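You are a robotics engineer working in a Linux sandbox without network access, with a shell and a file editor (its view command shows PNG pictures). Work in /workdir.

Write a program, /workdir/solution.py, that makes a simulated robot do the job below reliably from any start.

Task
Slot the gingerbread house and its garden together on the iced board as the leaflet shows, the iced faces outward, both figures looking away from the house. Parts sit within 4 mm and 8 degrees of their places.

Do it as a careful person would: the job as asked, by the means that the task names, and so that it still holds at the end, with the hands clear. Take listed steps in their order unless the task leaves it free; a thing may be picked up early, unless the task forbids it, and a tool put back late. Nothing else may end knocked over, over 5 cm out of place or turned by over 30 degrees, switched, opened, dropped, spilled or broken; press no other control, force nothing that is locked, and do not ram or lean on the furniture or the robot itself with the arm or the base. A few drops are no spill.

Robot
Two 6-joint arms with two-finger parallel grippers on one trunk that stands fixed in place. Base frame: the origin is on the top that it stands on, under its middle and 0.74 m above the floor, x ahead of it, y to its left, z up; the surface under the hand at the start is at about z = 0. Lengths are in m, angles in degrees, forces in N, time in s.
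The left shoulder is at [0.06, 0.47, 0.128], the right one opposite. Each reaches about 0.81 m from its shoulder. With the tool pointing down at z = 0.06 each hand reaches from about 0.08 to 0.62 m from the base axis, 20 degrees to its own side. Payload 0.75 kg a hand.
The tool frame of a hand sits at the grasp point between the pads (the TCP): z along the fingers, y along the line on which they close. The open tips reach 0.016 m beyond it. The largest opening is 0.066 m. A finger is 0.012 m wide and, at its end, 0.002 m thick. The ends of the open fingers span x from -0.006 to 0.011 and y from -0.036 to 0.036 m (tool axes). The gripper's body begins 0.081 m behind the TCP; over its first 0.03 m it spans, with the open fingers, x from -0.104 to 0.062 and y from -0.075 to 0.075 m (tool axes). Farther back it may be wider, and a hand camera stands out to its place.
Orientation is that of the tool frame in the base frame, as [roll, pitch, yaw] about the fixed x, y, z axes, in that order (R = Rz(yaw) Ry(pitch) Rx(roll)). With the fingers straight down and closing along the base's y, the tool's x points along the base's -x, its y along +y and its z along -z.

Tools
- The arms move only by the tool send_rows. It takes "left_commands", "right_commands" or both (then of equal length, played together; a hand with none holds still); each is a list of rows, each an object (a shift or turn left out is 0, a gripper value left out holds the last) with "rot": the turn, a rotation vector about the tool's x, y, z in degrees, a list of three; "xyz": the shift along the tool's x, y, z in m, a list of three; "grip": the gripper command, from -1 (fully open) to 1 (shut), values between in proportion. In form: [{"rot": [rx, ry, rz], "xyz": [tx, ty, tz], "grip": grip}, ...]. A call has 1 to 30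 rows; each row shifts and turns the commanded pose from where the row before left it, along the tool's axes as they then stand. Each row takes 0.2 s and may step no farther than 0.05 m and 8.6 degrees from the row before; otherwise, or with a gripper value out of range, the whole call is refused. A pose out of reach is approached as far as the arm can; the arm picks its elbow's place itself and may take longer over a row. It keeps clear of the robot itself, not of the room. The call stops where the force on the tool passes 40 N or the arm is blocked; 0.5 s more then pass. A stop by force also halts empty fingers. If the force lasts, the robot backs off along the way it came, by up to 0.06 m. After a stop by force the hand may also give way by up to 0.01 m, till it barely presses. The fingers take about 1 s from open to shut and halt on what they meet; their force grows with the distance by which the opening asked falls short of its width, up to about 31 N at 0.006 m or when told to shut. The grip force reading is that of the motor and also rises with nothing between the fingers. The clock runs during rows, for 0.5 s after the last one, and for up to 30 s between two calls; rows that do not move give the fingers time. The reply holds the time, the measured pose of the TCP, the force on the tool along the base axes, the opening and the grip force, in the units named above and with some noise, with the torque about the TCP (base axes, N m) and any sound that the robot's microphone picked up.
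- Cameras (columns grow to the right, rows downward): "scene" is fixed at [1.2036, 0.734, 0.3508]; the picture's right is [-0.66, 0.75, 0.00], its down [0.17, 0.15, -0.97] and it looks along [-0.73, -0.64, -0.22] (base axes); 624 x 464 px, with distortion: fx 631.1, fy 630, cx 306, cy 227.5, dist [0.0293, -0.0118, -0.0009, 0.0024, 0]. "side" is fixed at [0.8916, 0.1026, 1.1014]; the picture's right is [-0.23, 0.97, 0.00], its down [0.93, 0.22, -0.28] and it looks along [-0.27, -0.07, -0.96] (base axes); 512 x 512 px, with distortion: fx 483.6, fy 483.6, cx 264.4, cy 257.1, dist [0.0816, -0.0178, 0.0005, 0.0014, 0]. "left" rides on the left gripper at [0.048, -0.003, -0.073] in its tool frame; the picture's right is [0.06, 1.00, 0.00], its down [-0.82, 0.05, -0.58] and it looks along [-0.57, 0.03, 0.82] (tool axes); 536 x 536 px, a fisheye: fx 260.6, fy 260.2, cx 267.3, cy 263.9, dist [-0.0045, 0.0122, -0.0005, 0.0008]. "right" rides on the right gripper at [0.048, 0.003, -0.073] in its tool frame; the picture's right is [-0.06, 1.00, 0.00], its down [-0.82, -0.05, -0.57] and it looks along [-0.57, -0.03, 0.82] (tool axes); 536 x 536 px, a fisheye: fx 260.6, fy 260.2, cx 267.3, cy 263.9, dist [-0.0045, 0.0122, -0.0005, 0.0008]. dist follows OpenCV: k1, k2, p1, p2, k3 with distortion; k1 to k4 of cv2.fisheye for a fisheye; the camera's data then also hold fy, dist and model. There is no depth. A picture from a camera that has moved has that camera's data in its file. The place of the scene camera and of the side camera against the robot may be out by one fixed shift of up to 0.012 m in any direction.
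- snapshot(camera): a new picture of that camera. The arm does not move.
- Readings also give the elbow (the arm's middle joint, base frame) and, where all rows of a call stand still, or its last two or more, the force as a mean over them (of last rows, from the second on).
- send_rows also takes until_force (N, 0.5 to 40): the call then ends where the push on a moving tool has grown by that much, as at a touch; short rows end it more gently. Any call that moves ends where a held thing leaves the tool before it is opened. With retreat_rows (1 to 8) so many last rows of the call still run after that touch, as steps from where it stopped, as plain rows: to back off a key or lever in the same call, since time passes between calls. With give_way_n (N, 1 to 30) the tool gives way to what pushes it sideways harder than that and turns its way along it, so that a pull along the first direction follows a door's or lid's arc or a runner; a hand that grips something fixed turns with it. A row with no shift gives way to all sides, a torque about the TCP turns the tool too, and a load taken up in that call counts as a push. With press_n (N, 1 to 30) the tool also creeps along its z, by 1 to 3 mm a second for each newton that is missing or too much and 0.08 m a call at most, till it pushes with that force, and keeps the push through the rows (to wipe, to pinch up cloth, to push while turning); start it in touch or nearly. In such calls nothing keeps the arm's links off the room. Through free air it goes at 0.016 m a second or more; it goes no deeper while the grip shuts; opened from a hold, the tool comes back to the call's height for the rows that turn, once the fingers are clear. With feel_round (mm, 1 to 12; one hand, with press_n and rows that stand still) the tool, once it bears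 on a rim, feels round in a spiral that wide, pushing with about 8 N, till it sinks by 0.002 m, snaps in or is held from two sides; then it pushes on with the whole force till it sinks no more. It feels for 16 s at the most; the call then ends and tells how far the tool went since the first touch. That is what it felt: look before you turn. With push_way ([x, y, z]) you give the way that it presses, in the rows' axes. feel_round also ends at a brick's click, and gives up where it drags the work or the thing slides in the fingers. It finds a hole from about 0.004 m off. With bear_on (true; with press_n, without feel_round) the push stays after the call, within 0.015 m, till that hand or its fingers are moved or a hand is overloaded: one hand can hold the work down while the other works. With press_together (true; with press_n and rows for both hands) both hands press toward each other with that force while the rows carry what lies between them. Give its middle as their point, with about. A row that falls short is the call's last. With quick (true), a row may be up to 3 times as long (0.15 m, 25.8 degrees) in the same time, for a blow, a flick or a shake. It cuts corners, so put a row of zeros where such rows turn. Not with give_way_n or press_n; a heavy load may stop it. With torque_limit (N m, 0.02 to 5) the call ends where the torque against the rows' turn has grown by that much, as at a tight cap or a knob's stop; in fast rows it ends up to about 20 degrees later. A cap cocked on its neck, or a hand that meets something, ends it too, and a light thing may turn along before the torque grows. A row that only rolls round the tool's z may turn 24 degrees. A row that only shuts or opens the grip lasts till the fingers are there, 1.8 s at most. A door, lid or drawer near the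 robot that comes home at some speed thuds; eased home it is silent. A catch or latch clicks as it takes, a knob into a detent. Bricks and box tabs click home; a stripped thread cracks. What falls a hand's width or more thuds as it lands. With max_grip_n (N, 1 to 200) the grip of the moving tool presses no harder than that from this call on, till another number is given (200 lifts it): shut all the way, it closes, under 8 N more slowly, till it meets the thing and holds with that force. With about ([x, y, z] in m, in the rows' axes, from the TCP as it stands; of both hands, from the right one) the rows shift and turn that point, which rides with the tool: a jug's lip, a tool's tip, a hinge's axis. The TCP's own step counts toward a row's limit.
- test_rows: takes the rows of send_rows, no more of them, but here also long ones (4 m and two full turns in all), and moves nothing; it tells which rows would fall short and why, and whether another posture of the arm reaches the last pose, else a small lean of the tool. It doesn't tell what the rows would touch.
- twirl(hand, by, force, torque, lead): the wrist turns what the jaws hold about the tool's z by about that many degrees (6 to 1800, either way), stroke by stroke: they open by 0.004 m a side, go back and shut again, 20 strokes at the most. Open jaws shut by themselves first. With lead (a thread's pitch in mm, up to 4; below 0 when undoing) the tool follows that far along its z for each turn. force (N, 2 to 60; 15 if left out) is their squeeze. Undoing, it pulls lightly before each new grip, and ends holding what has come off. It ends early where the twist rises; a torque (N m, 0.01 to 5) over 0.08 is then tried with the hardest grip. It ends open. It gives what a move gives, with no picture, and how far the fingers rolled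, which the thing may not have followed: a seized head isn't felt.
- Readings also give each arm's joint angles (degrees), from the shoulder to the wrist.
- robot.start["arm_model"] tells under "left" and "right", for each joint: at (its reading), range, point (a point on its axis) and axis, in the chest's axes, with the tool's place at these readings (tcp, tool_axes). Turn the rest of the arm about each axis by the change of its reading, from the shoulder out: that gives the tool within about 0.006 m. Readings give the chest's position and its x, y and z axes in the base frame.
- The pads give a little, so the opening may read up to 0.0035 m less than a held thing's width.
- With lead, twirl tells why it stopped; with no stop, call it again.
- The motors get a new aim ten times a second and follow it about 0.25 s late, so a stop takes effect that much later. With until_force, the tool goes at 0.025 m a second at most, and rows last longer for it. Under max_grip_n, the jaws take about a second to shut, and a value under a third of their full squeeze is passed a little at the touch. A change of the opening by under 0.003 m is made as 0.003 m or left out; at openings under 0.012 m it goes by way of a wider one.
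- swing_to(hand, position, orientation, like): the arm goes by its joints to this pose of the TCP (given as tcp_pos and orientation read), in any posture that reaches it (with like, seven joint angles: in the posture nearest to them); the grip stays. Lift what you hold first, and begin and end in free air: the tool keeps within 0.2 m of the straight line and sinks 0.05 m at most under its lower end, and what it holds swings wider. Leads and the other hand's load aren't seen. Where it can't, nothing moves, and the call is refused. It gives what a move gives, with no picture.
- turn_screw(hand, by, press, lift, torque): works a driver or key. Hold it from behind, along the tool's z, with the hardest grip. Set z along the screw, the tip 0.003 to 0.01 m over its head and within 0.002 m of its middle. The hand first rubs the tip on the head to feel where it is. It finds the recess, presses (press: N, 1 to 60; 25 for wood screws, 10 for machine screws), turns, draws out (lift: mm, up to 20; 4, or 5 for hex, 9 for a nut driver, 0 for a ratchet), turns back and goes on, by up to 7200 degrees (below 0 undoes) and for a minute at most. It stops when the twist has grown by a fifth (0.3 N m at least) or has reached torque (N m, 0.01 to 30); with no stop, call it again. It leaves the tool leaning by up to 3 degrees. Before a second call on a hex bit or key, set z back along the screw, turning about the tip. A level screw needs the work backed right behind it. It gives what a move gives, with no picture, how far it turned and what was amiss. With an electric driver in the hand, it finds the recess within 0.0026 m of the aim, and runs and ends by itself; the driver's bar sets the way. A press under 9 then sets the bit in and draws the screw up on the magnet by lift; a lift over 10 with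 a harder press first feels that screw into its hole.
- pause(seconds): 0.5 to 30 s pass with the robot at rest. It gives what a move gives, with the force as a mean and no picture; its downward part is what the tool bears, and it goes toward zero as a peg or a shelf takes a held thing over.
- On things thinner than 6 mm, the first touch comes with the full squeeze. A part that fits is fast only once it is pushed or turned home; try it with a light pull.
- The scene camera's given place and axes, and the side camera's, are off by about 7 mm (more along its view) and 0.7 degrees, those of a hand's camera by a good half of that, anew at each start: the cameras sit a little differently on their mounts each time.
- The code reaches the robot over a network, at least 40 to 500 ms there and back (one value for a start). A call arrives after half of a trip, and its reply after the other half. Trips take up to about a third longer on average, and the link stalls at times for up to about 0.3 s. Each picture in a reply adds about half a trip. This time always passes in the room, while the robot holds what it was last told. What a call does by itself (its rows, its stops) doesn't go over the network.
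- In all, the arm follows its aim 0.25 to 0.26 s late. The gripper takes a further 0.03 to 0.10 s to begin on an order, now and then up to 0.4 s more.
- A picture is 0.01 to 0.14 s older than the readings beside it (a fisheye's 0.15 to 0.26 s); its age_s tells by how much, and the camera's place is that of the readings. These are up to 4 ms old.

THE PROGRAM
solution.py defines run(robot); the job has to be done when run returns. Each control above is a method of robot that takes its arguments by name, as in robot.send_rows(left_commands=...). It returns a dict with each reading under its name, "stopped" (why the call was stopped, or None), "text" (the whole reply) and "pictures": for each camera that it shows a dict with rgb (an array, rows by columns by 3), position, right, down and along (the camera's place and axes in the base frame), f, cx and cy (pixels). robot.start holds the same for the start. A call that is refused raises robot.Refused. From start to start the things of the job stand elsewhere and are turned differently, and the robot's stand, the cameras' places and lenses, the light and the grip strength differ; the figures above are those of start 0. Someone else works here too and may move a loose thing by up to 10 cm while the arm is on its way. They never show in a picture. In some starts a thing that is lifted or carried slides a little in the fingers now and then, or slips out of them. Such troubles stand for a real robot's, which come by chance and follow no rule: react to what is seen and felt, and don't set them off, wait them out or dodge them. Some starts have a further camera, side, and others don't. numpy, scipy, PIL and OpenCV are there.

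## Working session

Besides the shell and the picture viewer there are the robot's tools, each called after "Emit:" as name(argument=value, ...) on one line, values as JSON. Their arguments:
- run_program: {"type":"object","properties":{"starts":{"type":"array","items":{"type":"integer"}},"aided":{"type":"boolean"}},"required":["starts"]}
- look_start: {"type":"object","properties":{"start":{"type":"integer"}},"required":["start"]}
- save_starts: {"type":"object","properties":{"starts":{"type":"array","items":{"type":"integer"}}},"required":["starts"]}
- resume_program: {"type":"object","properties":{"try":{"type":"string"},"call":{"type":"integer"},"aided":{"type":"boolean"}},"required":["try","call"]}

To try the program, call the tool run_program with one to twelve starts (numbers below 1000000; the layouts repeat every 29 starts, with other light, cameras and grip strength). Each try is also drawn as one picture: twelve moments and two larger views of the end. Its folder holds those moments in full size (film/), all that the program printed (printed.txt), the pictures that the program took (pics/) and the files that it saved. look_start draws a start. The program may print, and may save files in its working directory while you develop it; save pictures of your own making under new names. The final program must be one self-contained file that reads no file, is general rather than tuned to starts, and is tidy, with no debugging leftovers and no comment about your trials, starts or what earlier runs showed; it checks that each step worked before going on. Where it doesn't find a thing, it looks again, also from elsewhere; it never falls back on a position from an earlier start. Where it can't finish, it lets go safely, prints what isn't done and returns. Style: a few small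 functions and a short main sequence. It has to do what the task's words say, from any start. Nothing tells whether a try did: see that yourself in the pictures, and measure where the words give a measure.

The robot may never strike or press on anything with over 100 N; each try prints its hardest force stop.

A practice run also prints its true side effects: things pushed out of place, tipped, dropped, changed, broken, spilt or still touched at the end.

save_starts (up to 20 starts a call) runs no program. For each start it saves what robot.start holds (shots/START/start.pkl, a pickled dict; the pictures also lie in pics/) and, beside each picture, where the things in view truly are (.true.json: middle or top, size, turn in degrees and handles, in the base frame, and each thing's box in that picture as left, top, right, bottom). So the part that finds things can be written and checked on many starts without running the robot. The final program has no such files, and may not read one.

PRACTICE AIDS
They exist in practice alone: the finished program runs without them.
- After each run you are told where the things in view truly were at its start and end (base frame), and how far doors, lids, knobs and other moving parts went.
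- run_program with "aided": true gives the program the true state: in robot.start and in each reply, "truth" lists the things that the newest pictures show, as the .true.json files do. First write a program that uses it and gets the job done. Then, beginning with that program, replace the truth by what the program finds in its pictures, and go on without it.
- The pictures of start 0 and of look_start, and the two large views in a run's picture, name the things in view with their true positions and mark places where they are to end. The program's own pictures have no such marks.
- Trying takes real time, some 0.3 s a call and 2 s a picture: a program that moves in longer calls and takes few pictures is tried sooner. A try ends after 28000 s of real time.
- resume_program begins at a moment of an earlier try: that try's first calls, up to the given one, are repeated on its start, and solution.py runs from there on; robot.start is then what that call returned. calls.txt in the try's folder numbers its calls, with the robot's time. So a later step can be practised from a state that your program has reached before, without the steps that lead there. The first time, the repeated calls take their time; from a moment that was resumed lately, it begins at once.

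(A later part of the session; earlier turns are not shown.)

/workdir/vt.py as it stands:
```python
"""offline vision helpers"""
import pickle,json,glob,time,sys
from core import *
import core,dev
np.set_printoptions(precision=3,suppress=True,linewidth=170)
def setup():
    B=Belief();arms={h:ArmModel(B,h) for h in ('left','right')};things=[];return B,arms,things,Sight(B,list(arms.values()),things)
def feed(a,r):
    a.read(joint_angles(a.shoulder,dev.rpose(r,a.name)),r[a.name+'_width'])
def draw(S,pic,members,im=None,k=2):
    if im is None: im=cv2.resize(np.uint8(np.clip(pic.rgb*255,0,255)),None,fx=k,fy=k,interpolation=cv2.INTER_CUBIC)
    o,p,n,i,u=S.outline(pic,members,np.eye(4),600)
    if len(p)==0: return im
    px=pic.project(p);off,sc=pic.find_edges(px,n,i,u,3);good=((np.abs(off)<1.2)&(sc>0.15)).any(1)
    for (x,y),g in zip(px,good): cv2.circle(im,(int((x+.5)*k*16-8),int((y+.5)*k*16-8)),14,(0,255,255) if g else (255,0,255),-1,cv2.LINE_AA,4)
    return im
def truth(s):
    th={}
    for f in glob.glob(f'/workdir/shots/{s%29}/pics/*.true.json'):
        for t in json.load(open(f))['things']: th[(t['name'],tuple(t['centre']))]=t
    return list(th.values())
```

```bash
cd /workdir && cat src/p7_job.py dbg.py fake.py sol_house.py sol_tab.py
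```

```text
# ---------------------------------------------------------------- the work

FOUND, SEATED = sigmas(8, 8, 0.4, 0.05, 0.05, 3), sigmas(0.4, 0.4, 0.15, 0.4, 0.15, 0.8)
FLAT_DOUBT, FREE_DOUBT = sigmas(1, 1, 0, 0, 0, 0.4), sigmas(1, 1, 1, 1.5, 1.5, 1.5)
ALL_ROUND = np.arange(0, 360, 6) * DEG
LOLLIPOP_POSTURES = [at(z=10, pitch=81), at(z=10, pitch=108), at(z=10, pitch=128), at(z=29, pitch=81), at(z=58)]

# Poses of the left hand from which it surveys its half of the table; the right hand mirrors them.
SURVEY = [(420, 330, 270, 0, 0, 0), (450, 250, 270, -80, 0, 0), (450, 130, 240, -70, 20, -70), (500, 200, 250, -135, 10, -80),
          (550, 330, 220, -160, 10, 0), (420, 480, 220, -50, 25, -60), (450, 280, 220, 40, 20, 30)]


def survey_pose(side, x, y, z, looking, tilt, toward):
    axis = apply(at(yaw=side * toward, pitch=-tilt), -EZ)
    return aimed(np.array([x, side * y, z]) * MM, axis, np.cross(at(yaw=side * looking)[:3, 0], axis))


class Bench:
    """The robot and what it knows of the table, with the means to look and to get about."""

    def __init__(self, robot):
        self.belief, self.things = Belief(), []
        self.left, self.right = self.arms = [Arm(robot, self.belief, name) for name in ("left", "right")]
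        self.sight = Sight(self.belief, self.arms, self.things)
        self.room = Room(self.sight)
        self.board, self.leaflet = self.add("board"), self.add("leaflet")
        self.racks = {arm: self.add("rack") for arm in self.arms}
        for arm, rack in self.racks.items():
            self.things += [Thing(self.belief, kind, rack, local, SEATED * (3 if kind == "chimney" else 1))
                            for kind, local in RACKS[arm.name]]
        self.lollipops = [self.add("lollipop") for _ in range(2)]

    def add(self, kind):
        self.things.append((Lollipop if kind == "lollipop" else Thing)(self.belief, kind, None, NOWHERE, FOUND))
        return self.things[-1]

    def go(self, arm, posture):
        try:
            route = self.room.route(arm, arm.state()[0], posture)
        except Trouble:
            other = self.room.other(arm)
            other.travel(self.room.route(other, other.state()[0], other.rest))
            route = self.room.route(arm, arm.state()[0], posture)
        arm.travel(route)

    def head(self, thing):
        return thing.parent if isinstance(thing.parent, Thing) else thing

    def look(self, arm):
        """Takes a picture and matches all that should be in it; gives the picture and the things that were seen."""
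        picture, seen = arm.snapshot(), set()
        heads = [thing for thing in self.things if self.head(thing) is thing and thing.local is not NOWHERE]
        for head in sorted(heads, key=lambda thing: thing.parent is not None):
            members = self.sight.family(head)
            if head.parent is None:
                self.belief.loosen(head.block, FLAT_DOUBT * 0.1 if head.kind != "lollipop" else FREE_DOUBT * 0.3)
            if self.sight.match(picture, members) or self.retry(picture, members):
                seen |= {thing for thing in members if thing is head or thing.support > 0.4 and thing.edges_seen > 10}
        return picture, seen

    def retry(self, picture, members):
        """Matches again with more doubt, where much of a thing should have been in view."""
        head, before = members[0], self.belief.covariance.copy()
        if sum(thing.edges_seen for thing in members) < 40 or head is self.leaflet:
            return False
        self.belief.loosen(head.block, FLAT_DOUBT * 7 if head.kind in ("board", "rack") else FREE_DOUBT * 4)
        if self.sight.match(picture, members, 0.65):
            return True
        self.belief.covariance = before
        return False

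    def locate(self, pictures, thing):
        if thing is self.board:
            search = [at(z=18)], ((0.33, 0.68), (-0.25, 0.25)), ALL_ROUND, FOUND, 4 * MM
        elif thing is self.leaflet:
            search = [at()], ((0.15, 0.45), (-0.25, 0.25)), ALL_ROUND[10:21], sigmas(8, 8, 1, 0.5, 0.1, 3), 8 * MM, 5
        elif thing.kind == "rack":
            side = 1 if thing is self.racks[self.left] else -1
            search = [at(z=20)], ((0.33, 0.68), sorted((side * 0.12, side * 0.58))), ALL_ROUND[8:23], FOUND, 4 * MM
        else:
            search = LOLLIPOP_POSTURES, ((0.2, 0.76), (-0.1, 0.7)), ALL_ROUND, sigmas(2, 2, 2, 5, 7, 0.1), 2.5 * MM
        return self.sight.locate(pictures, thing, *search)

    def survey(self):
        """Finds all things; the varied views also calibrate the arms."""
        pictures = []
        for arm in self.arms:
            above = shift(np.maximum((0.33, 0, 0.27) - arm.pose()[:3, 3], 0) * (1, 0, 1)) @ arm.pose()
            arm.anchor(arm.aim(arm.q, 0))
            arm.glide(above, pace=0.03)
            arm.travel([arm.q, arm.rest])
        for arm in self.arms:
            for number, view in enumerate(SURVEY):
                arm.travel([arm.q, arm.posture(survey_pose(arm.side, *view))])
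                pictures.append(self.look(arm)[0])
                for thing in (self.racks[arm], self.board)[:1 + (number > 0)]:
                    if thing.local is NOWHERE:
                        self.locate(pictures[-1:], thing)
            arm.travel([arm.q, arm.rest])
        self.locate(pictures, self.leaflet)
        for lollipop in self.lollipops:
            self.locate(pictures[:len(SURVEY)], lollipop)

    def watch(self, arm, thing, pose=None, others=None, near=None, avoid=()):
        """Brings an arm's camera to where it sees a thing well, as it stands or as it will stand at a pose."""
        poses = {each: each.pose() for each in self.things}
        poses[thing] = thing.pose() if pose is None else pose
        rows = thing.spheres() if thing.kind not in ("board", "rack") else np.c_[RNG.uniform(-0.1, 0.1, (60, 2)), np.zeros(60)]
        points = apply(poses[thing], rows[::len(rows) // 60 + 1, :3])
        others = self.room.other(arm).state()[0][None] if others is None else np.array(others)
        facing = poses[thing][:3, 2 if thing.kind in ("board", "rack") else 1] * (0.3 if thing.kind == "lollipop" else 1)
        self.go(arm, self.room.viewpoint(arm, points, facing, poses, others, arm.q if near is None else near, avoid=avoid))

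    def widest(self, arm, tool, width, ignore):
        """The widest opening that leaves the fingers room at a pose."""
        openings = np.minimum(width + np.array([24, 19, 14, 10, 7]) * MM, 0.066)
        q = np.array([arm.posture(tool), arm.posture(tool @ blend(np.eye(4), BACK, 0.5))])
        gaps = [self.room.space(*arm.spheres(q, opening), ignore).min() for opening in openings]
        return openings[np.argmax(np.minimum(np.array(gaps) + 1 * MM, (openings - width) / 2) + 0.05 * openings)]

    def take(self, plan, part):
        arm, before = plan.arm, part.pose()
        tool = before @ plan.roll @ plan.grasp
        arm.set_opening(self.widest(arm, tool, plan.width, (part,)))
        self.watch(arm, part, near=arm.posture(tool @ BACK))
        if part not in self.look(arm)[1]:
            raise Trouble(f"the {part.kind} is not where it was")
        if np.dot(gap(before, part.pose()), (1, 0.03)) > 5 * MM:
            raise Trouble(f"the {part.kind} has moved")
        tool = part.pose() @ plan.roll @ plan.grasp
        self.go(arm, arm.posture(tool @ BACK))
        arm.settle(tool @ BACK, tolerance=1.5 * MM)
        arm.glide(tool @ blend(np.eye(4), BACK, 0.15))
        arm.settle(tool, tolerance=0.9 * MM)
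        arm.set_opening(0)
        if not -3.5 * MM < arm.opening - plan.width < 2 * MM:
            arm.set_opening(plan.width + 14 * MM)
            arm.glide(tool @ BACK)
            raise Trouble(f"the fingers missed the {part.kind}")
        self.attach(arm, part, plan)
        arm.glide(shift(EZ * 0.024) @ arm.pose())

    def attach(self, arm, part, plan):
        """The closed fingers have squared the part up; where it lies between them is less sure."""
        slip = to_twist(inverse(arm.pose()) @ part.pose() @ plan.roll @ plan.grasp) * (1, 0, 1, 0, 1, 0)
        local = from_twist(slip) @ inverse(plan.grasp)
        doubt = sigmas(1.2, 0.25, 1.2, 0.3, 2.5, 0.3) if plan.width < 10 * MM else sigmas(1.2, 0.4, 1.2, 2, 4, 2)
        part.put(arm, local, np.zeros(6))
        spread = adjoint(inverse(local)) * doubt
        self.belief.covariance[np.ix_(part.block, part.block)] = spread @ spread.T

    def bring(self, plan, part, joint, local):
        """Holds the part over its place, where both cameras see how it lies in the fingers."""
        arm, other = plan.arm, self.room.other(plan.arm)
        place = self.board.pose() @ local
        hover = joint.pose(place, joint.levels[0] + HOVER, plan.tip)
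        inward = unit((arm.shoulder - hover[:3, 3]) * (1, 1, 0))
        hover = shift(EZ * 0.014 + inward * 0.005) @ hover
        postures = [arm.posture(pose @ inverse(part.local) @ move)
                    for pose, move in ((hover, np.eye(4)), (place, np.eye(4)), (place, BACK))]
        self.go(arm, postures[0])
        self.watch(other, part, hover, postures)
        seen = self.look(other)[1], self.look(arm)[1]
        if part not in seen[0] | seen[1] or self.board not in seen[0] | seen[1]:
            raise Trouble(f"the {part.kind} or the board is not to be seen")

    def fit(self, plan, part, joint, local):
        """Lowers the part into its joint, feeling for the opening wherever edges meet, and presses it home."""
        arm, place, tip, side = plan.arm, self.board.pose() @ local, plan.tip, np.sign(plan.tip)
        spot, start = apply(part.local, joint.foot), (0, side * joint.half / MM * 0.6)

        def hand(*state):
            return joint.pose(place, *state) @ inverse(part.local)

        for level in joint.levels:
            while joint.height(place, part.pose(), tip) > level + 12 * MM:
                arm.advance(hand(joint.height(place, part.pose(), tip) - 8 * MM, tip, start), spot)
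            arm.settle(hand(level + 3.5 * MM, tip, start), spot)
            arm.advance(hand(level - 4.5 * MM, tip, start), spot)
            sweeps = [(0, -4 * side), (3, -7 * side), (-3, -7 * side), (0, 7 * side), (0, -9 * side)] if tip else []
            for aside in sweeps or [(0, 0), (4, 0), (-4, 0), (0, 4), (0, -4), (6, 5), (-6, 5), (-6, -5), (6, -5)]:
                if joint.height(place, part.pose(), tip) < level - 2.5 * MM:
                    break
                arm.glide(hand(level - 5.5 * MM, tip, aside), pace=2 * MM)
            if joint.height(place, part.pose(), tip) > level - 2.5 * MM:
                raise Trouble(f"the {part.kind} did not find its opening")
        arm.glide(hand(level - 7 * MM), pace=2 * MM)
        for _ in range(8):
            height = joint.height(place, part.pose())
            if height < 5 * MM:
                break
            arm.advance(hand(height - 7 * MM), spot)
        arm.glide(hand(-4 * MM), pace=3 * MM)

    def let_go(self, plan, part, parent, doubt):
        arm = plan.arm
        arm.relax()
        part.put(parent, inverse(parent.pose()) @ part.pose() if parent else part.pose(), doubt)
        arm.set_opening(self.widest(arm, arm.pose(), plan.width, (part,)))
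        arm.glide(arm.pose() @ BACK)

    def place(self, kind, local):
        joint = JOINTS[kind]
        places = [(self.board.pose() @ local @ at(yaw=yaw), 0.3 * (yaw == 180 and kind != "lollipop")) for yaw in joint.turns]
        plans = [(plan_move(self.room, self.left if part.pose()[1, 3] > 0 else self.right, part, places, joint), part)
                 for part in self.things if part.kind == kind and part.parent is not self.board]
        plan, part = min(plans, key=lambda entry: entry[0].cost)
        if np.isinf(plan.cost):
            raise Trouble(f"no way to bring the {kind} to its place")
        local = inverse(self.board.pose()) @ plan.place
        self.take(plan, part)
        self.bring(plan, part, joint, local)
        self.fit(plan, part, joint, local)
        self.let_go(plan, part, self.board, FREE_DOUBT)
        self.belief.loosen(self.board.block, FLAT_DOUBT)
        seen = self.look(self.room.other(plan.arm))[1] | self.look(plan.arm)[1]
        return plan, part, local, part in seen
"""debug hooks around core (development only)"""
import sys,pickle,time,traceback
sys.path.insert(0,'/workdir')
from core import *
import core,dev,vt
np.set_printoptions(precision=1,suppress=True,linewidth=200)
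G={'n':0,'calls':0}
def tw(T): t=to_twist(T);return '[%.1f %.1f %.1f | %.1f %.1f %.1f]'%(*(t[:3]/MM),*(t[3:]/DEG))
def wrap_method(cls,name,before=None,after=None):
    f=getattr(cls,name)
    def g(self,*a,**k):
        if before: before(self,*a,**k)
        r=f(self,*a,**k)
        if after: after(self,r,*a,**k)
        return r
    setattr(cls,name,g)
def after_look(b,r,arm):
    pic,seen=r;G['n']+=1;o=''
    for h in b.things:
        if b.head(h) is h and h.local is not NOWHERE:
            f=b.sight.family(h);n=sum(x.edges_seen for x in f)
            if n>=12: o+=' %s%s:%d/%d'%('' if h in seen else '!',h.kind[:6],100*sum(x.support*x.edges_seen for x in f)/n,n)
    if G.get('looks',1): print('   look %d %s%s'%(G['n'],arm.name[0],o))
    im=vt.draw(b.sight,pic,[t for t in b.things if t.local is not NOWHERE],k=2);cv2.imwrite('look%03d.jpg'%G['n'],im[:,:,::-1],[1,85])
wrap_method(Bench,'look',after=after_look)
def after_send(a,r,*x,**k):
    G['calls']+=1
    if G.get('trace'): G['trace'](a)
wrap_method(Arm,'send',after=after_send)
def before_fit(b,plan,part,joint,local):
    place=b.board.pose()@local;print('   inhand',tw(part.local@plan.grasp))
    def tr(a):
        rel=inverse(place)@part.pose();p=(apply(rel,joint.foot)-joint.foot)/MM;gl=inverse(place)@chain(a.shoulder,a.goal+a.bend(a.goal))[0]@from_twist(a.slack)@part.local
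        print('      at',p,'rot',to_twist(rel)[3:]/DEG,'goal',(apply(gl,joint.foot)-joint.foot)/MM)
    G['trace']=tr
def end_trace(*a,**k): G['trace']=None
wrap_method(Bench,'fit',before=before_fit)
wrap_method(Bench,'let_go',after=end_trace)
def before_take(b,plan,part):
    G['trace']=None;print('TAKE',part.kind,plan.arm.name,'cost %.1f width %.0f lean %.0f tip %d'%(plan.cost,plan.width/MM,np.arccos(-plan.grasp[2,2])/DEG,plan.tip),'grasp at',plan.grasp[:3,3]/MM,'calls',G['calls'])
wrap_method(Bench,'take',before=before_take)
def dump(b,name):
    pickle.dump({'things':[(t.kind,b.things.index(t.parent) if t.parent in b.things else None,t.local) for t in b.things],'errors':[a.errors for a in b.arms]},open(name,'wb'))
"""kinematic stand-in for the robot: tests planning logic only"""
import sys,pickle,time,traceback
from vt import *
class FakeRobot:
    def __init__(s,n): s.start=pickle.load(open(f'/workdir/shots/{n%29}/start.pkl','rb'))
def patch(log=None):
    def send(a,commands,grip=None,**o):
        w=a.opening
        if grip is not None:
            w=(1-grip)*0.033
            if w<1e-6: w=getattr(a,'expect',0.005)
        a.command=commands[-1];a.read(a.goal.copy(),w);CNT['calls']+=1;CNT['rows']+=len(commands)
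    Arm.send=send
    def look(b,arm):
        CNT['looks']+=1;return None,set(b.things)
    Bench.look=look
    t=Bench.take
    def take(b,plan,part):
        plan.arm.expect=plan.width-0.001;return t(b,plan,part)
    Bench.take=take
CNT={'calls':0,'rows':0,'looks':0}
def bench(s,pose=None):
    b=Bench(FakeRobot(s));th=truth(s)
    for a in b.arms:
        a.errors[:]=0;a.read(a.rest,0.066);a.command=a.goal=a.rest
    t=[t for t in th if 'board' in t['name']][0]
    b.board.local=at(t['centre'][0]*1e3,t['centre'][1]*1e3,18,yaw=t['yaw']) if pose is None else at(pose[0],pose[1],18,yaw=pose[2])
    for a,nm,k in ((b.right,'chocolate door','door'),(b.left,'gingerbread man','man')):
        u=[t for t in th if t['name']==nm][0];loc=[p for kk,p in RACKS[a.name] if kk==k][0]
        b.racks[a].local=at(u['centre'][0]*1e3,u['centre'][1]*1e3,20,yaw=u['yaw'])@inverse(loc)
    b.leaflet.local=at(285,0,0,yaw=90)
    for l,x in zip(b.lollipops,(300,400)): l.local=at(x,560,10,yaw=180,pitch=80.8)
    return b
if __name__=='__main__':
    patch();b=bench(int(sys.argv[1]))
    for kind,local in STEPS[:8]:
        t0=time.time()
        try:
            plan,part,loc,seen=b.place(kind,local);part.local=loc;print(kind,'%.1f'%plan.cost,'%.1fs'%(time.time()-t0),CNT)
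        except Trouble as e: traceback.print_exc(limit=-3);break
import sys; sys.path.insert(0,'/workdir')
from dbg import *
def run(robot):
    b=Bench(robot);G['looks']=0;b.survey();G['looks']=1;dump(b,'world.pkl')
    print([(t.kind,np.round(t.pose()[:3,3]*1e3),round(heading(t.pose())/DEG)) for t in b.things if t.parent is None])
    for kind,local in STEPS[:8]:
        try:
            plan,part,loc,seen=b.place(kind,local);print('   => seen',seen,'%.2f'%part.support,tw(inverse(loc)@part.local))
        except Trouble as e:
            print('TROUBLE',e);traceback.print_exc(file=sys.stdout,limit=-2)
            if any(isinstance(t.parent,Arm) for t in b.things): break
import sys; sys.path.insert(0,'/workdir')
from dbg import *
KP=np.array([43,265,227,10.4,37.1,10.4]);PLAY=Arm.PLAY;SAG=Arm.SAG
def run(robot):
    b=Bench(robot);G['looks']=0;b.survey()
    kind,local=STEPS[0];joint=JOINTS[kind]
    part=[t for t in b.things if t.kind=='wall'][0];a=b.right
    plan=plan_move(b.room,a,part,[(b.board.pose()@local,0)],joint);b.take(plan,part)
    def swing(q):
        T=chain(a.shoulder,q)[0]
        try:
            r=robot.swing_to(hand='right',position=T[:3,3].tolist(),orientation=Rotation.from_matrix(T[:3,:3]).as_euler('xyz',degrees=True).tolist())
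            a.take_readings(r);a.command=q
            if r['stopped']: print('swing stopped',r['stopped'])
        except robot.Refused as e:
            print('refused',str(e)[:150]);a.send([q])
    def reading(T): q=a.posture(T);return q-a.bend(q-a.bend(q))
    def rows(*qs,pace=5*MM,hold=0):
        cs=[a.command]
        for q in qs: cs+=a.rows_to(cs[-1],q,pace)
        a.send(cs[1:]+cs[-1:]*hold)
    for slot in (0,1):
        local=STEPS[slot][1]
        if slot: local=local@at(yaw=180)
        b.bring(plan,part,joint,local);place=b.board.pose()@local;spot=apply(part.local,joint.foot)
        print('slot',slot,'q',a.q/DEG,'y.radial %.2f'%(place[:3,1]@turn(EZ*a.q[0])[:3,0]))
        def hand(*s): return joint.pose(place,*s)@inverse(part.local)
        def where(tip):
            rel=inverse(place)@part.pose();e=joint.foot-EY*np.sign(tip)*joint.half;return (apply(rel,e)-e)/MM-(0,0,10)
        def offs(F):
            (_,_,axes,points),pose=a.state(),a.pose();t=np.cross(axes,apply(pose,spot)-points)@F/KP
            return t+PLAY*np.tanh(2*t/PLAY)
        for strat in ('relax','wiggle'):
          for tip in (11,-20):
            for x0,y0 in ((0,1.5),(1.2,3),(-1.2,0.5),(0,2)):
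                s=np.sign(tip);aside=(x0,s*y0)
                swing(reading(hand(30*MM,tip,aside)))
                q=reading(hand(18*MM,tip,aside));swing(q);bias=np.zeros(6)
                for i in range(2):
                    e=where(tip)-(x0,s*y0,0)
                    if np.hypot(*e[:2])<0.7: break
                    aside=(aside[0]-e[0],aside[1]-e[1]);swing(reading(hand((17-i)*MM,tip,aside)))
                o='%s tip %d want %.1f %.1f: hover %s'%(strat,tip,x0,y0,where(tip)*(1,s,1))
                far=-s*place[:3,1]
                if strat=='relax':
                    rows(reading(hand(7*MM,tip,aside)),pace=3*MM);o+=' press %s'%(where(tip)*(1,s,1))
                    q=a.q-SAG;rows(q+offs(far*1.0),hold=3);o+=' slide %s'%(where(tip)*(1,s,1))
                    rows(a.q-SAG+offs(far*1.0-EZ*4))
                else:
                    h=where(tip)[2];cs=[]
                    for k in range(14):
                        c=reading(hand((18-k*.9)*MM,tip,aside))+offs(far*(0.35+0.05*k)*(1 if k%2 else -0.5))*(1,0,0,1,1,1);cs+=[c,c]
                    a.send(cs)
                print(o,'end',where(tip)*(1,s,1))
                rows(a.q-SAG,reading(hand(30*MM,tip,(0,0))),pace=8*MM)
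```

```bash
cd /workdir && cat vt.py && cat t9.py && python t9.py && ls runs | tail -30
```

```text
"""offline vision helpers"""
import pickle,json,glob,time,sys
from core import *
import core,dev
np.set_printoptions(precision=3,suppress=True,linewidth=170)
def setup():
    B=Belief();arms={h:ArmModel(B,h) for h in ('left','right')};things=[];return B,arms,things,Sight(B,list(arms.values()),things)
def feed(a,r):
    a.read(joint_angles(a.shoulder,dev.rpose(r,a.name)),r[a.name+'_width'])
def draw(S,pic,members,im=None,k=2):
    if im is None: im=cv2.resize(np.uint8(np.clip(pic.rgb*255,0,255)),None,fx=k,fy=k,interpolation=cv2.INTER_CUBIC)
    o,p,n,i,u=S.outline(pic,members,np.eye(4),600)
    if len(p)==0: return im
    px=pic.project(p);off,sc=pic.find_edges(px,n,i,u,3);good=((np.abs(off)<1.2)&(sc>0.15)).any(1)
    for (x,y),g in zip(px,good): cv2.circle(im,(int((x+.5)*k*16-8),int((y+.5)*k*16-8)),14,(0,255,255) if g else (255,0,255),-1,cv2.LINE_AA,4)
    return im
def truth(s):
    th={}
    for f in glob.glob(f'/workdir/shots/{s%29}/pics/*.true.json'):
        for t in json.load(open(f))['things']: th[(t['name'],tuple(t['centre']))]=t
    return list(th.values())
from t6 import *
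for s in range(29):
    B,A,things,S,board,racks=world(s);tb=[t for t in truth(s) if 'board' in t['name']][0];o=''
    for h,sg in (('right',1),('left',-1)):
        P=racks[h].pose();c=apply(P,np.array([[sg*.11,.14,0],[sg*.11,-.14,0]]))*1e3
        far=max(np.linalg.norm((t.pose()[:3,3]-A[h].shoulder)[:2]) for t in things if t.parent is racks[h])
        o+=' | %s c(%.0f,%.0f) %3.0f edge (%.0f,%.0f)-(%.0f,%.0f) far %.0f'%(h[0],P[0,3]*1e3,P[1,3]*1e3,heading(P)/DEG,*c[0,:2],*c[1,:2],far*1e3)
    print('%2d'%s,'board (%.0f,%.0f) %4.0f'%(tb['centre'][0]*1e3,tb['centre'][1]*1e3,tb['yaw']),o)
 0 board (527,-53)  -92  | r c(485,-353)  76 edge (376,-213)-(648,-280) far 571 | l c(538,319)  95 edge (408,197)-(687,222) far 630
 1 board (540,36) -100  | r c(470,-268)  89 edge (332,-156)-(612,-161) far 587 | l c(514,364)  78 edge (354,286)-(628,228) far 581
 2 board (525,64)   88  | r c(493,-246)  98 edge (339,-156)-(616,-117) far 615 | l c(547,382)  80 edge (390,298)-(666,249) far 609
 3 board (473,2)  165  | r c(436,-293)  90 edge (296,-183)-(576,-183) far 545 | l c(460,359)  82 edge (306,269)-(583,230) far 536
 4 board (546,-48)    9  | r c(473,-333)  89 edge (335,-221)-(615,-226) far 563 | l c(530,269)  98 edge (407,141)-(684,180) far 642
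 5 board (507,-25)   18  | r c(507,-375)  90 edge (367,-265)-(647,-265) far 581 | l c(494,300)  98 edge (371,172)-(648,211) far 597
 6 board (517,31) -140  | r c(501,-274)  92 edge (357,-169)-(637,-159) far 611 | l c(491,365)  90 edge (351,255)-(631,255) far 569
 7 board (515,39)   72  | r c(472,-275)  90 edge (332,-165)-(612,-165) far 585 | l c(519,372)  94 edge (387,253)-(667,272) far 596
 8 board (529,-45)  -46  | r c(469,-369)  94 edge (322,-269)-(601,-249) far 544 | l c(501,293)  76 edge (339,220)-(610,152) far 597
 9 board (529,62)  -99  | r c(492,-244)  94 edge (345,-144)-(624,-124) far 617 | l c(503,384) 103 edge (391,246)-(664,309) far 581
10 board (547,22)   72  | r c(469,-279)  87 edge (335,-162)-(615,-177) far 582 | l c(538,360)  82 edge (384,270)-(661,231) far 609
11 board (508,20) -133  | r c(503,-304)  86 edge (371,-185)-(651,-204) far 603 | l c(496,329)  93 edge (362,212)-(642,227) far 587
12 board (516,40)   27  | r c(485,-270)  92 edge (341,-165)-(621,-155) far 598 | l c(503,371)  92 edge (367,256)-(646,266) far 579
13 board (541,52)   84  | r c(495,-267)  95 edge (345,-170)-(624,-146) far 607 | l c(522,372)  88 edge (378,267)-(658,257) far 594
14 board (482,75) -103  | r c(475,-250)  97 edge (323,-158)-(601,-124) far 598 | l c(524,375)  85 edge (374,278)-(653,254) far 593
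15 board (502,75)    9  | r c(475,-245)  94 edge (328,-145)-(607,-125) far 602 | l c(512,398) 100 edge (393,265)-(668,314) far 585
16 board (480,-36)   90  | r c(485,-340) 103 edge (323,-264)-(596,-201) far 562 | l c(502,257)  97 edge (377,131)-(655,165) far 621
17 board (448,63)   86  | r c(477,-247)  96 edge (326,-152)-(605,-123) far 601 | l c(555,369)  86 edge (408,269)-(687,249) far 626
18 board (509,86)  -87  | r c(484,-271)  93 edge (338,-168)-(618,-153) far 597 | l c(530,409)  98 edge (407,281)-(684,320) far 600
19 board (500,79)  -19  | r c(482,-271)  83 edge (357,-145)-(635,-179) far 597 | l c(529,407)  99 edge (408,276)-(685,320) far 600
20 board (500,-95)    3  | r c(490,-384)  79 edge (373,-249)-(648,-302) far 567 | l c(483,276) 101 edge (366,141)-(641,194) far 595
21 board (517,51) -171  | r c(484,-247) 102 edge (324,-169)-(598,-111) far 605 | l c(505,370)  90 edge (365,260)-(645,260) far 580
22 board (461,15)  -72  | r c(421,-308)  89 edge (283,-196)-(563,-201) far 525 | l c(447,313)  88 edge (303,208)-(583,198) far 545
23 board (523,31) -121  | r c(475,-274)  89 edge (337,-162)-(617,-167) far 589 | l c(552,410)  91 edge (414,298)-(694,303) far 616
24 board (508,53)   23  | r c(493,-267)  81 edge (372,-136)-(649,-180) far 609 | l c(547,399)  96 edge (420,275)-(698,304) far 618
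25 board (528,101)  165  | r c(500,-261)  85 edge (370,-139)-(649,-164) far 618 | l c(493,400)  96 edge (366,276)-(644,305) far 565
26 board (462,-21)   95  | r c(445,-312)  93 edge (299,-209)-(579,-194) far 544 | l c(450,361)  94 edge (318,242)-(598,261) far 533
27 board (505,94)    0  | r c(487,-251)  86 edge (355,-132)-(635,-151) far 611 | l c(489,370)  96 edge (362,246)-(640,275) far 568
28 board (501,-70) -169  | r c(477,-357)  84 edge (350,-233)-(628,-262) far 561 | l c(517,313)  85 edge (367,216)-(646,192) far 608
003_start0
004_start0
005_start0
006_start0
007_start0
008_start0
009_start0
010_start0
011_start0
012_start1
012_start13
012_start15
012_start18
012_start2
012_start22
012_start3
012_start4
012_start5
012_start7
013_start3
014_start3
015_start3
016_start3
017_start3
018_start3
019_start3
020_start3
020_start40
021_start3
022_start3
```

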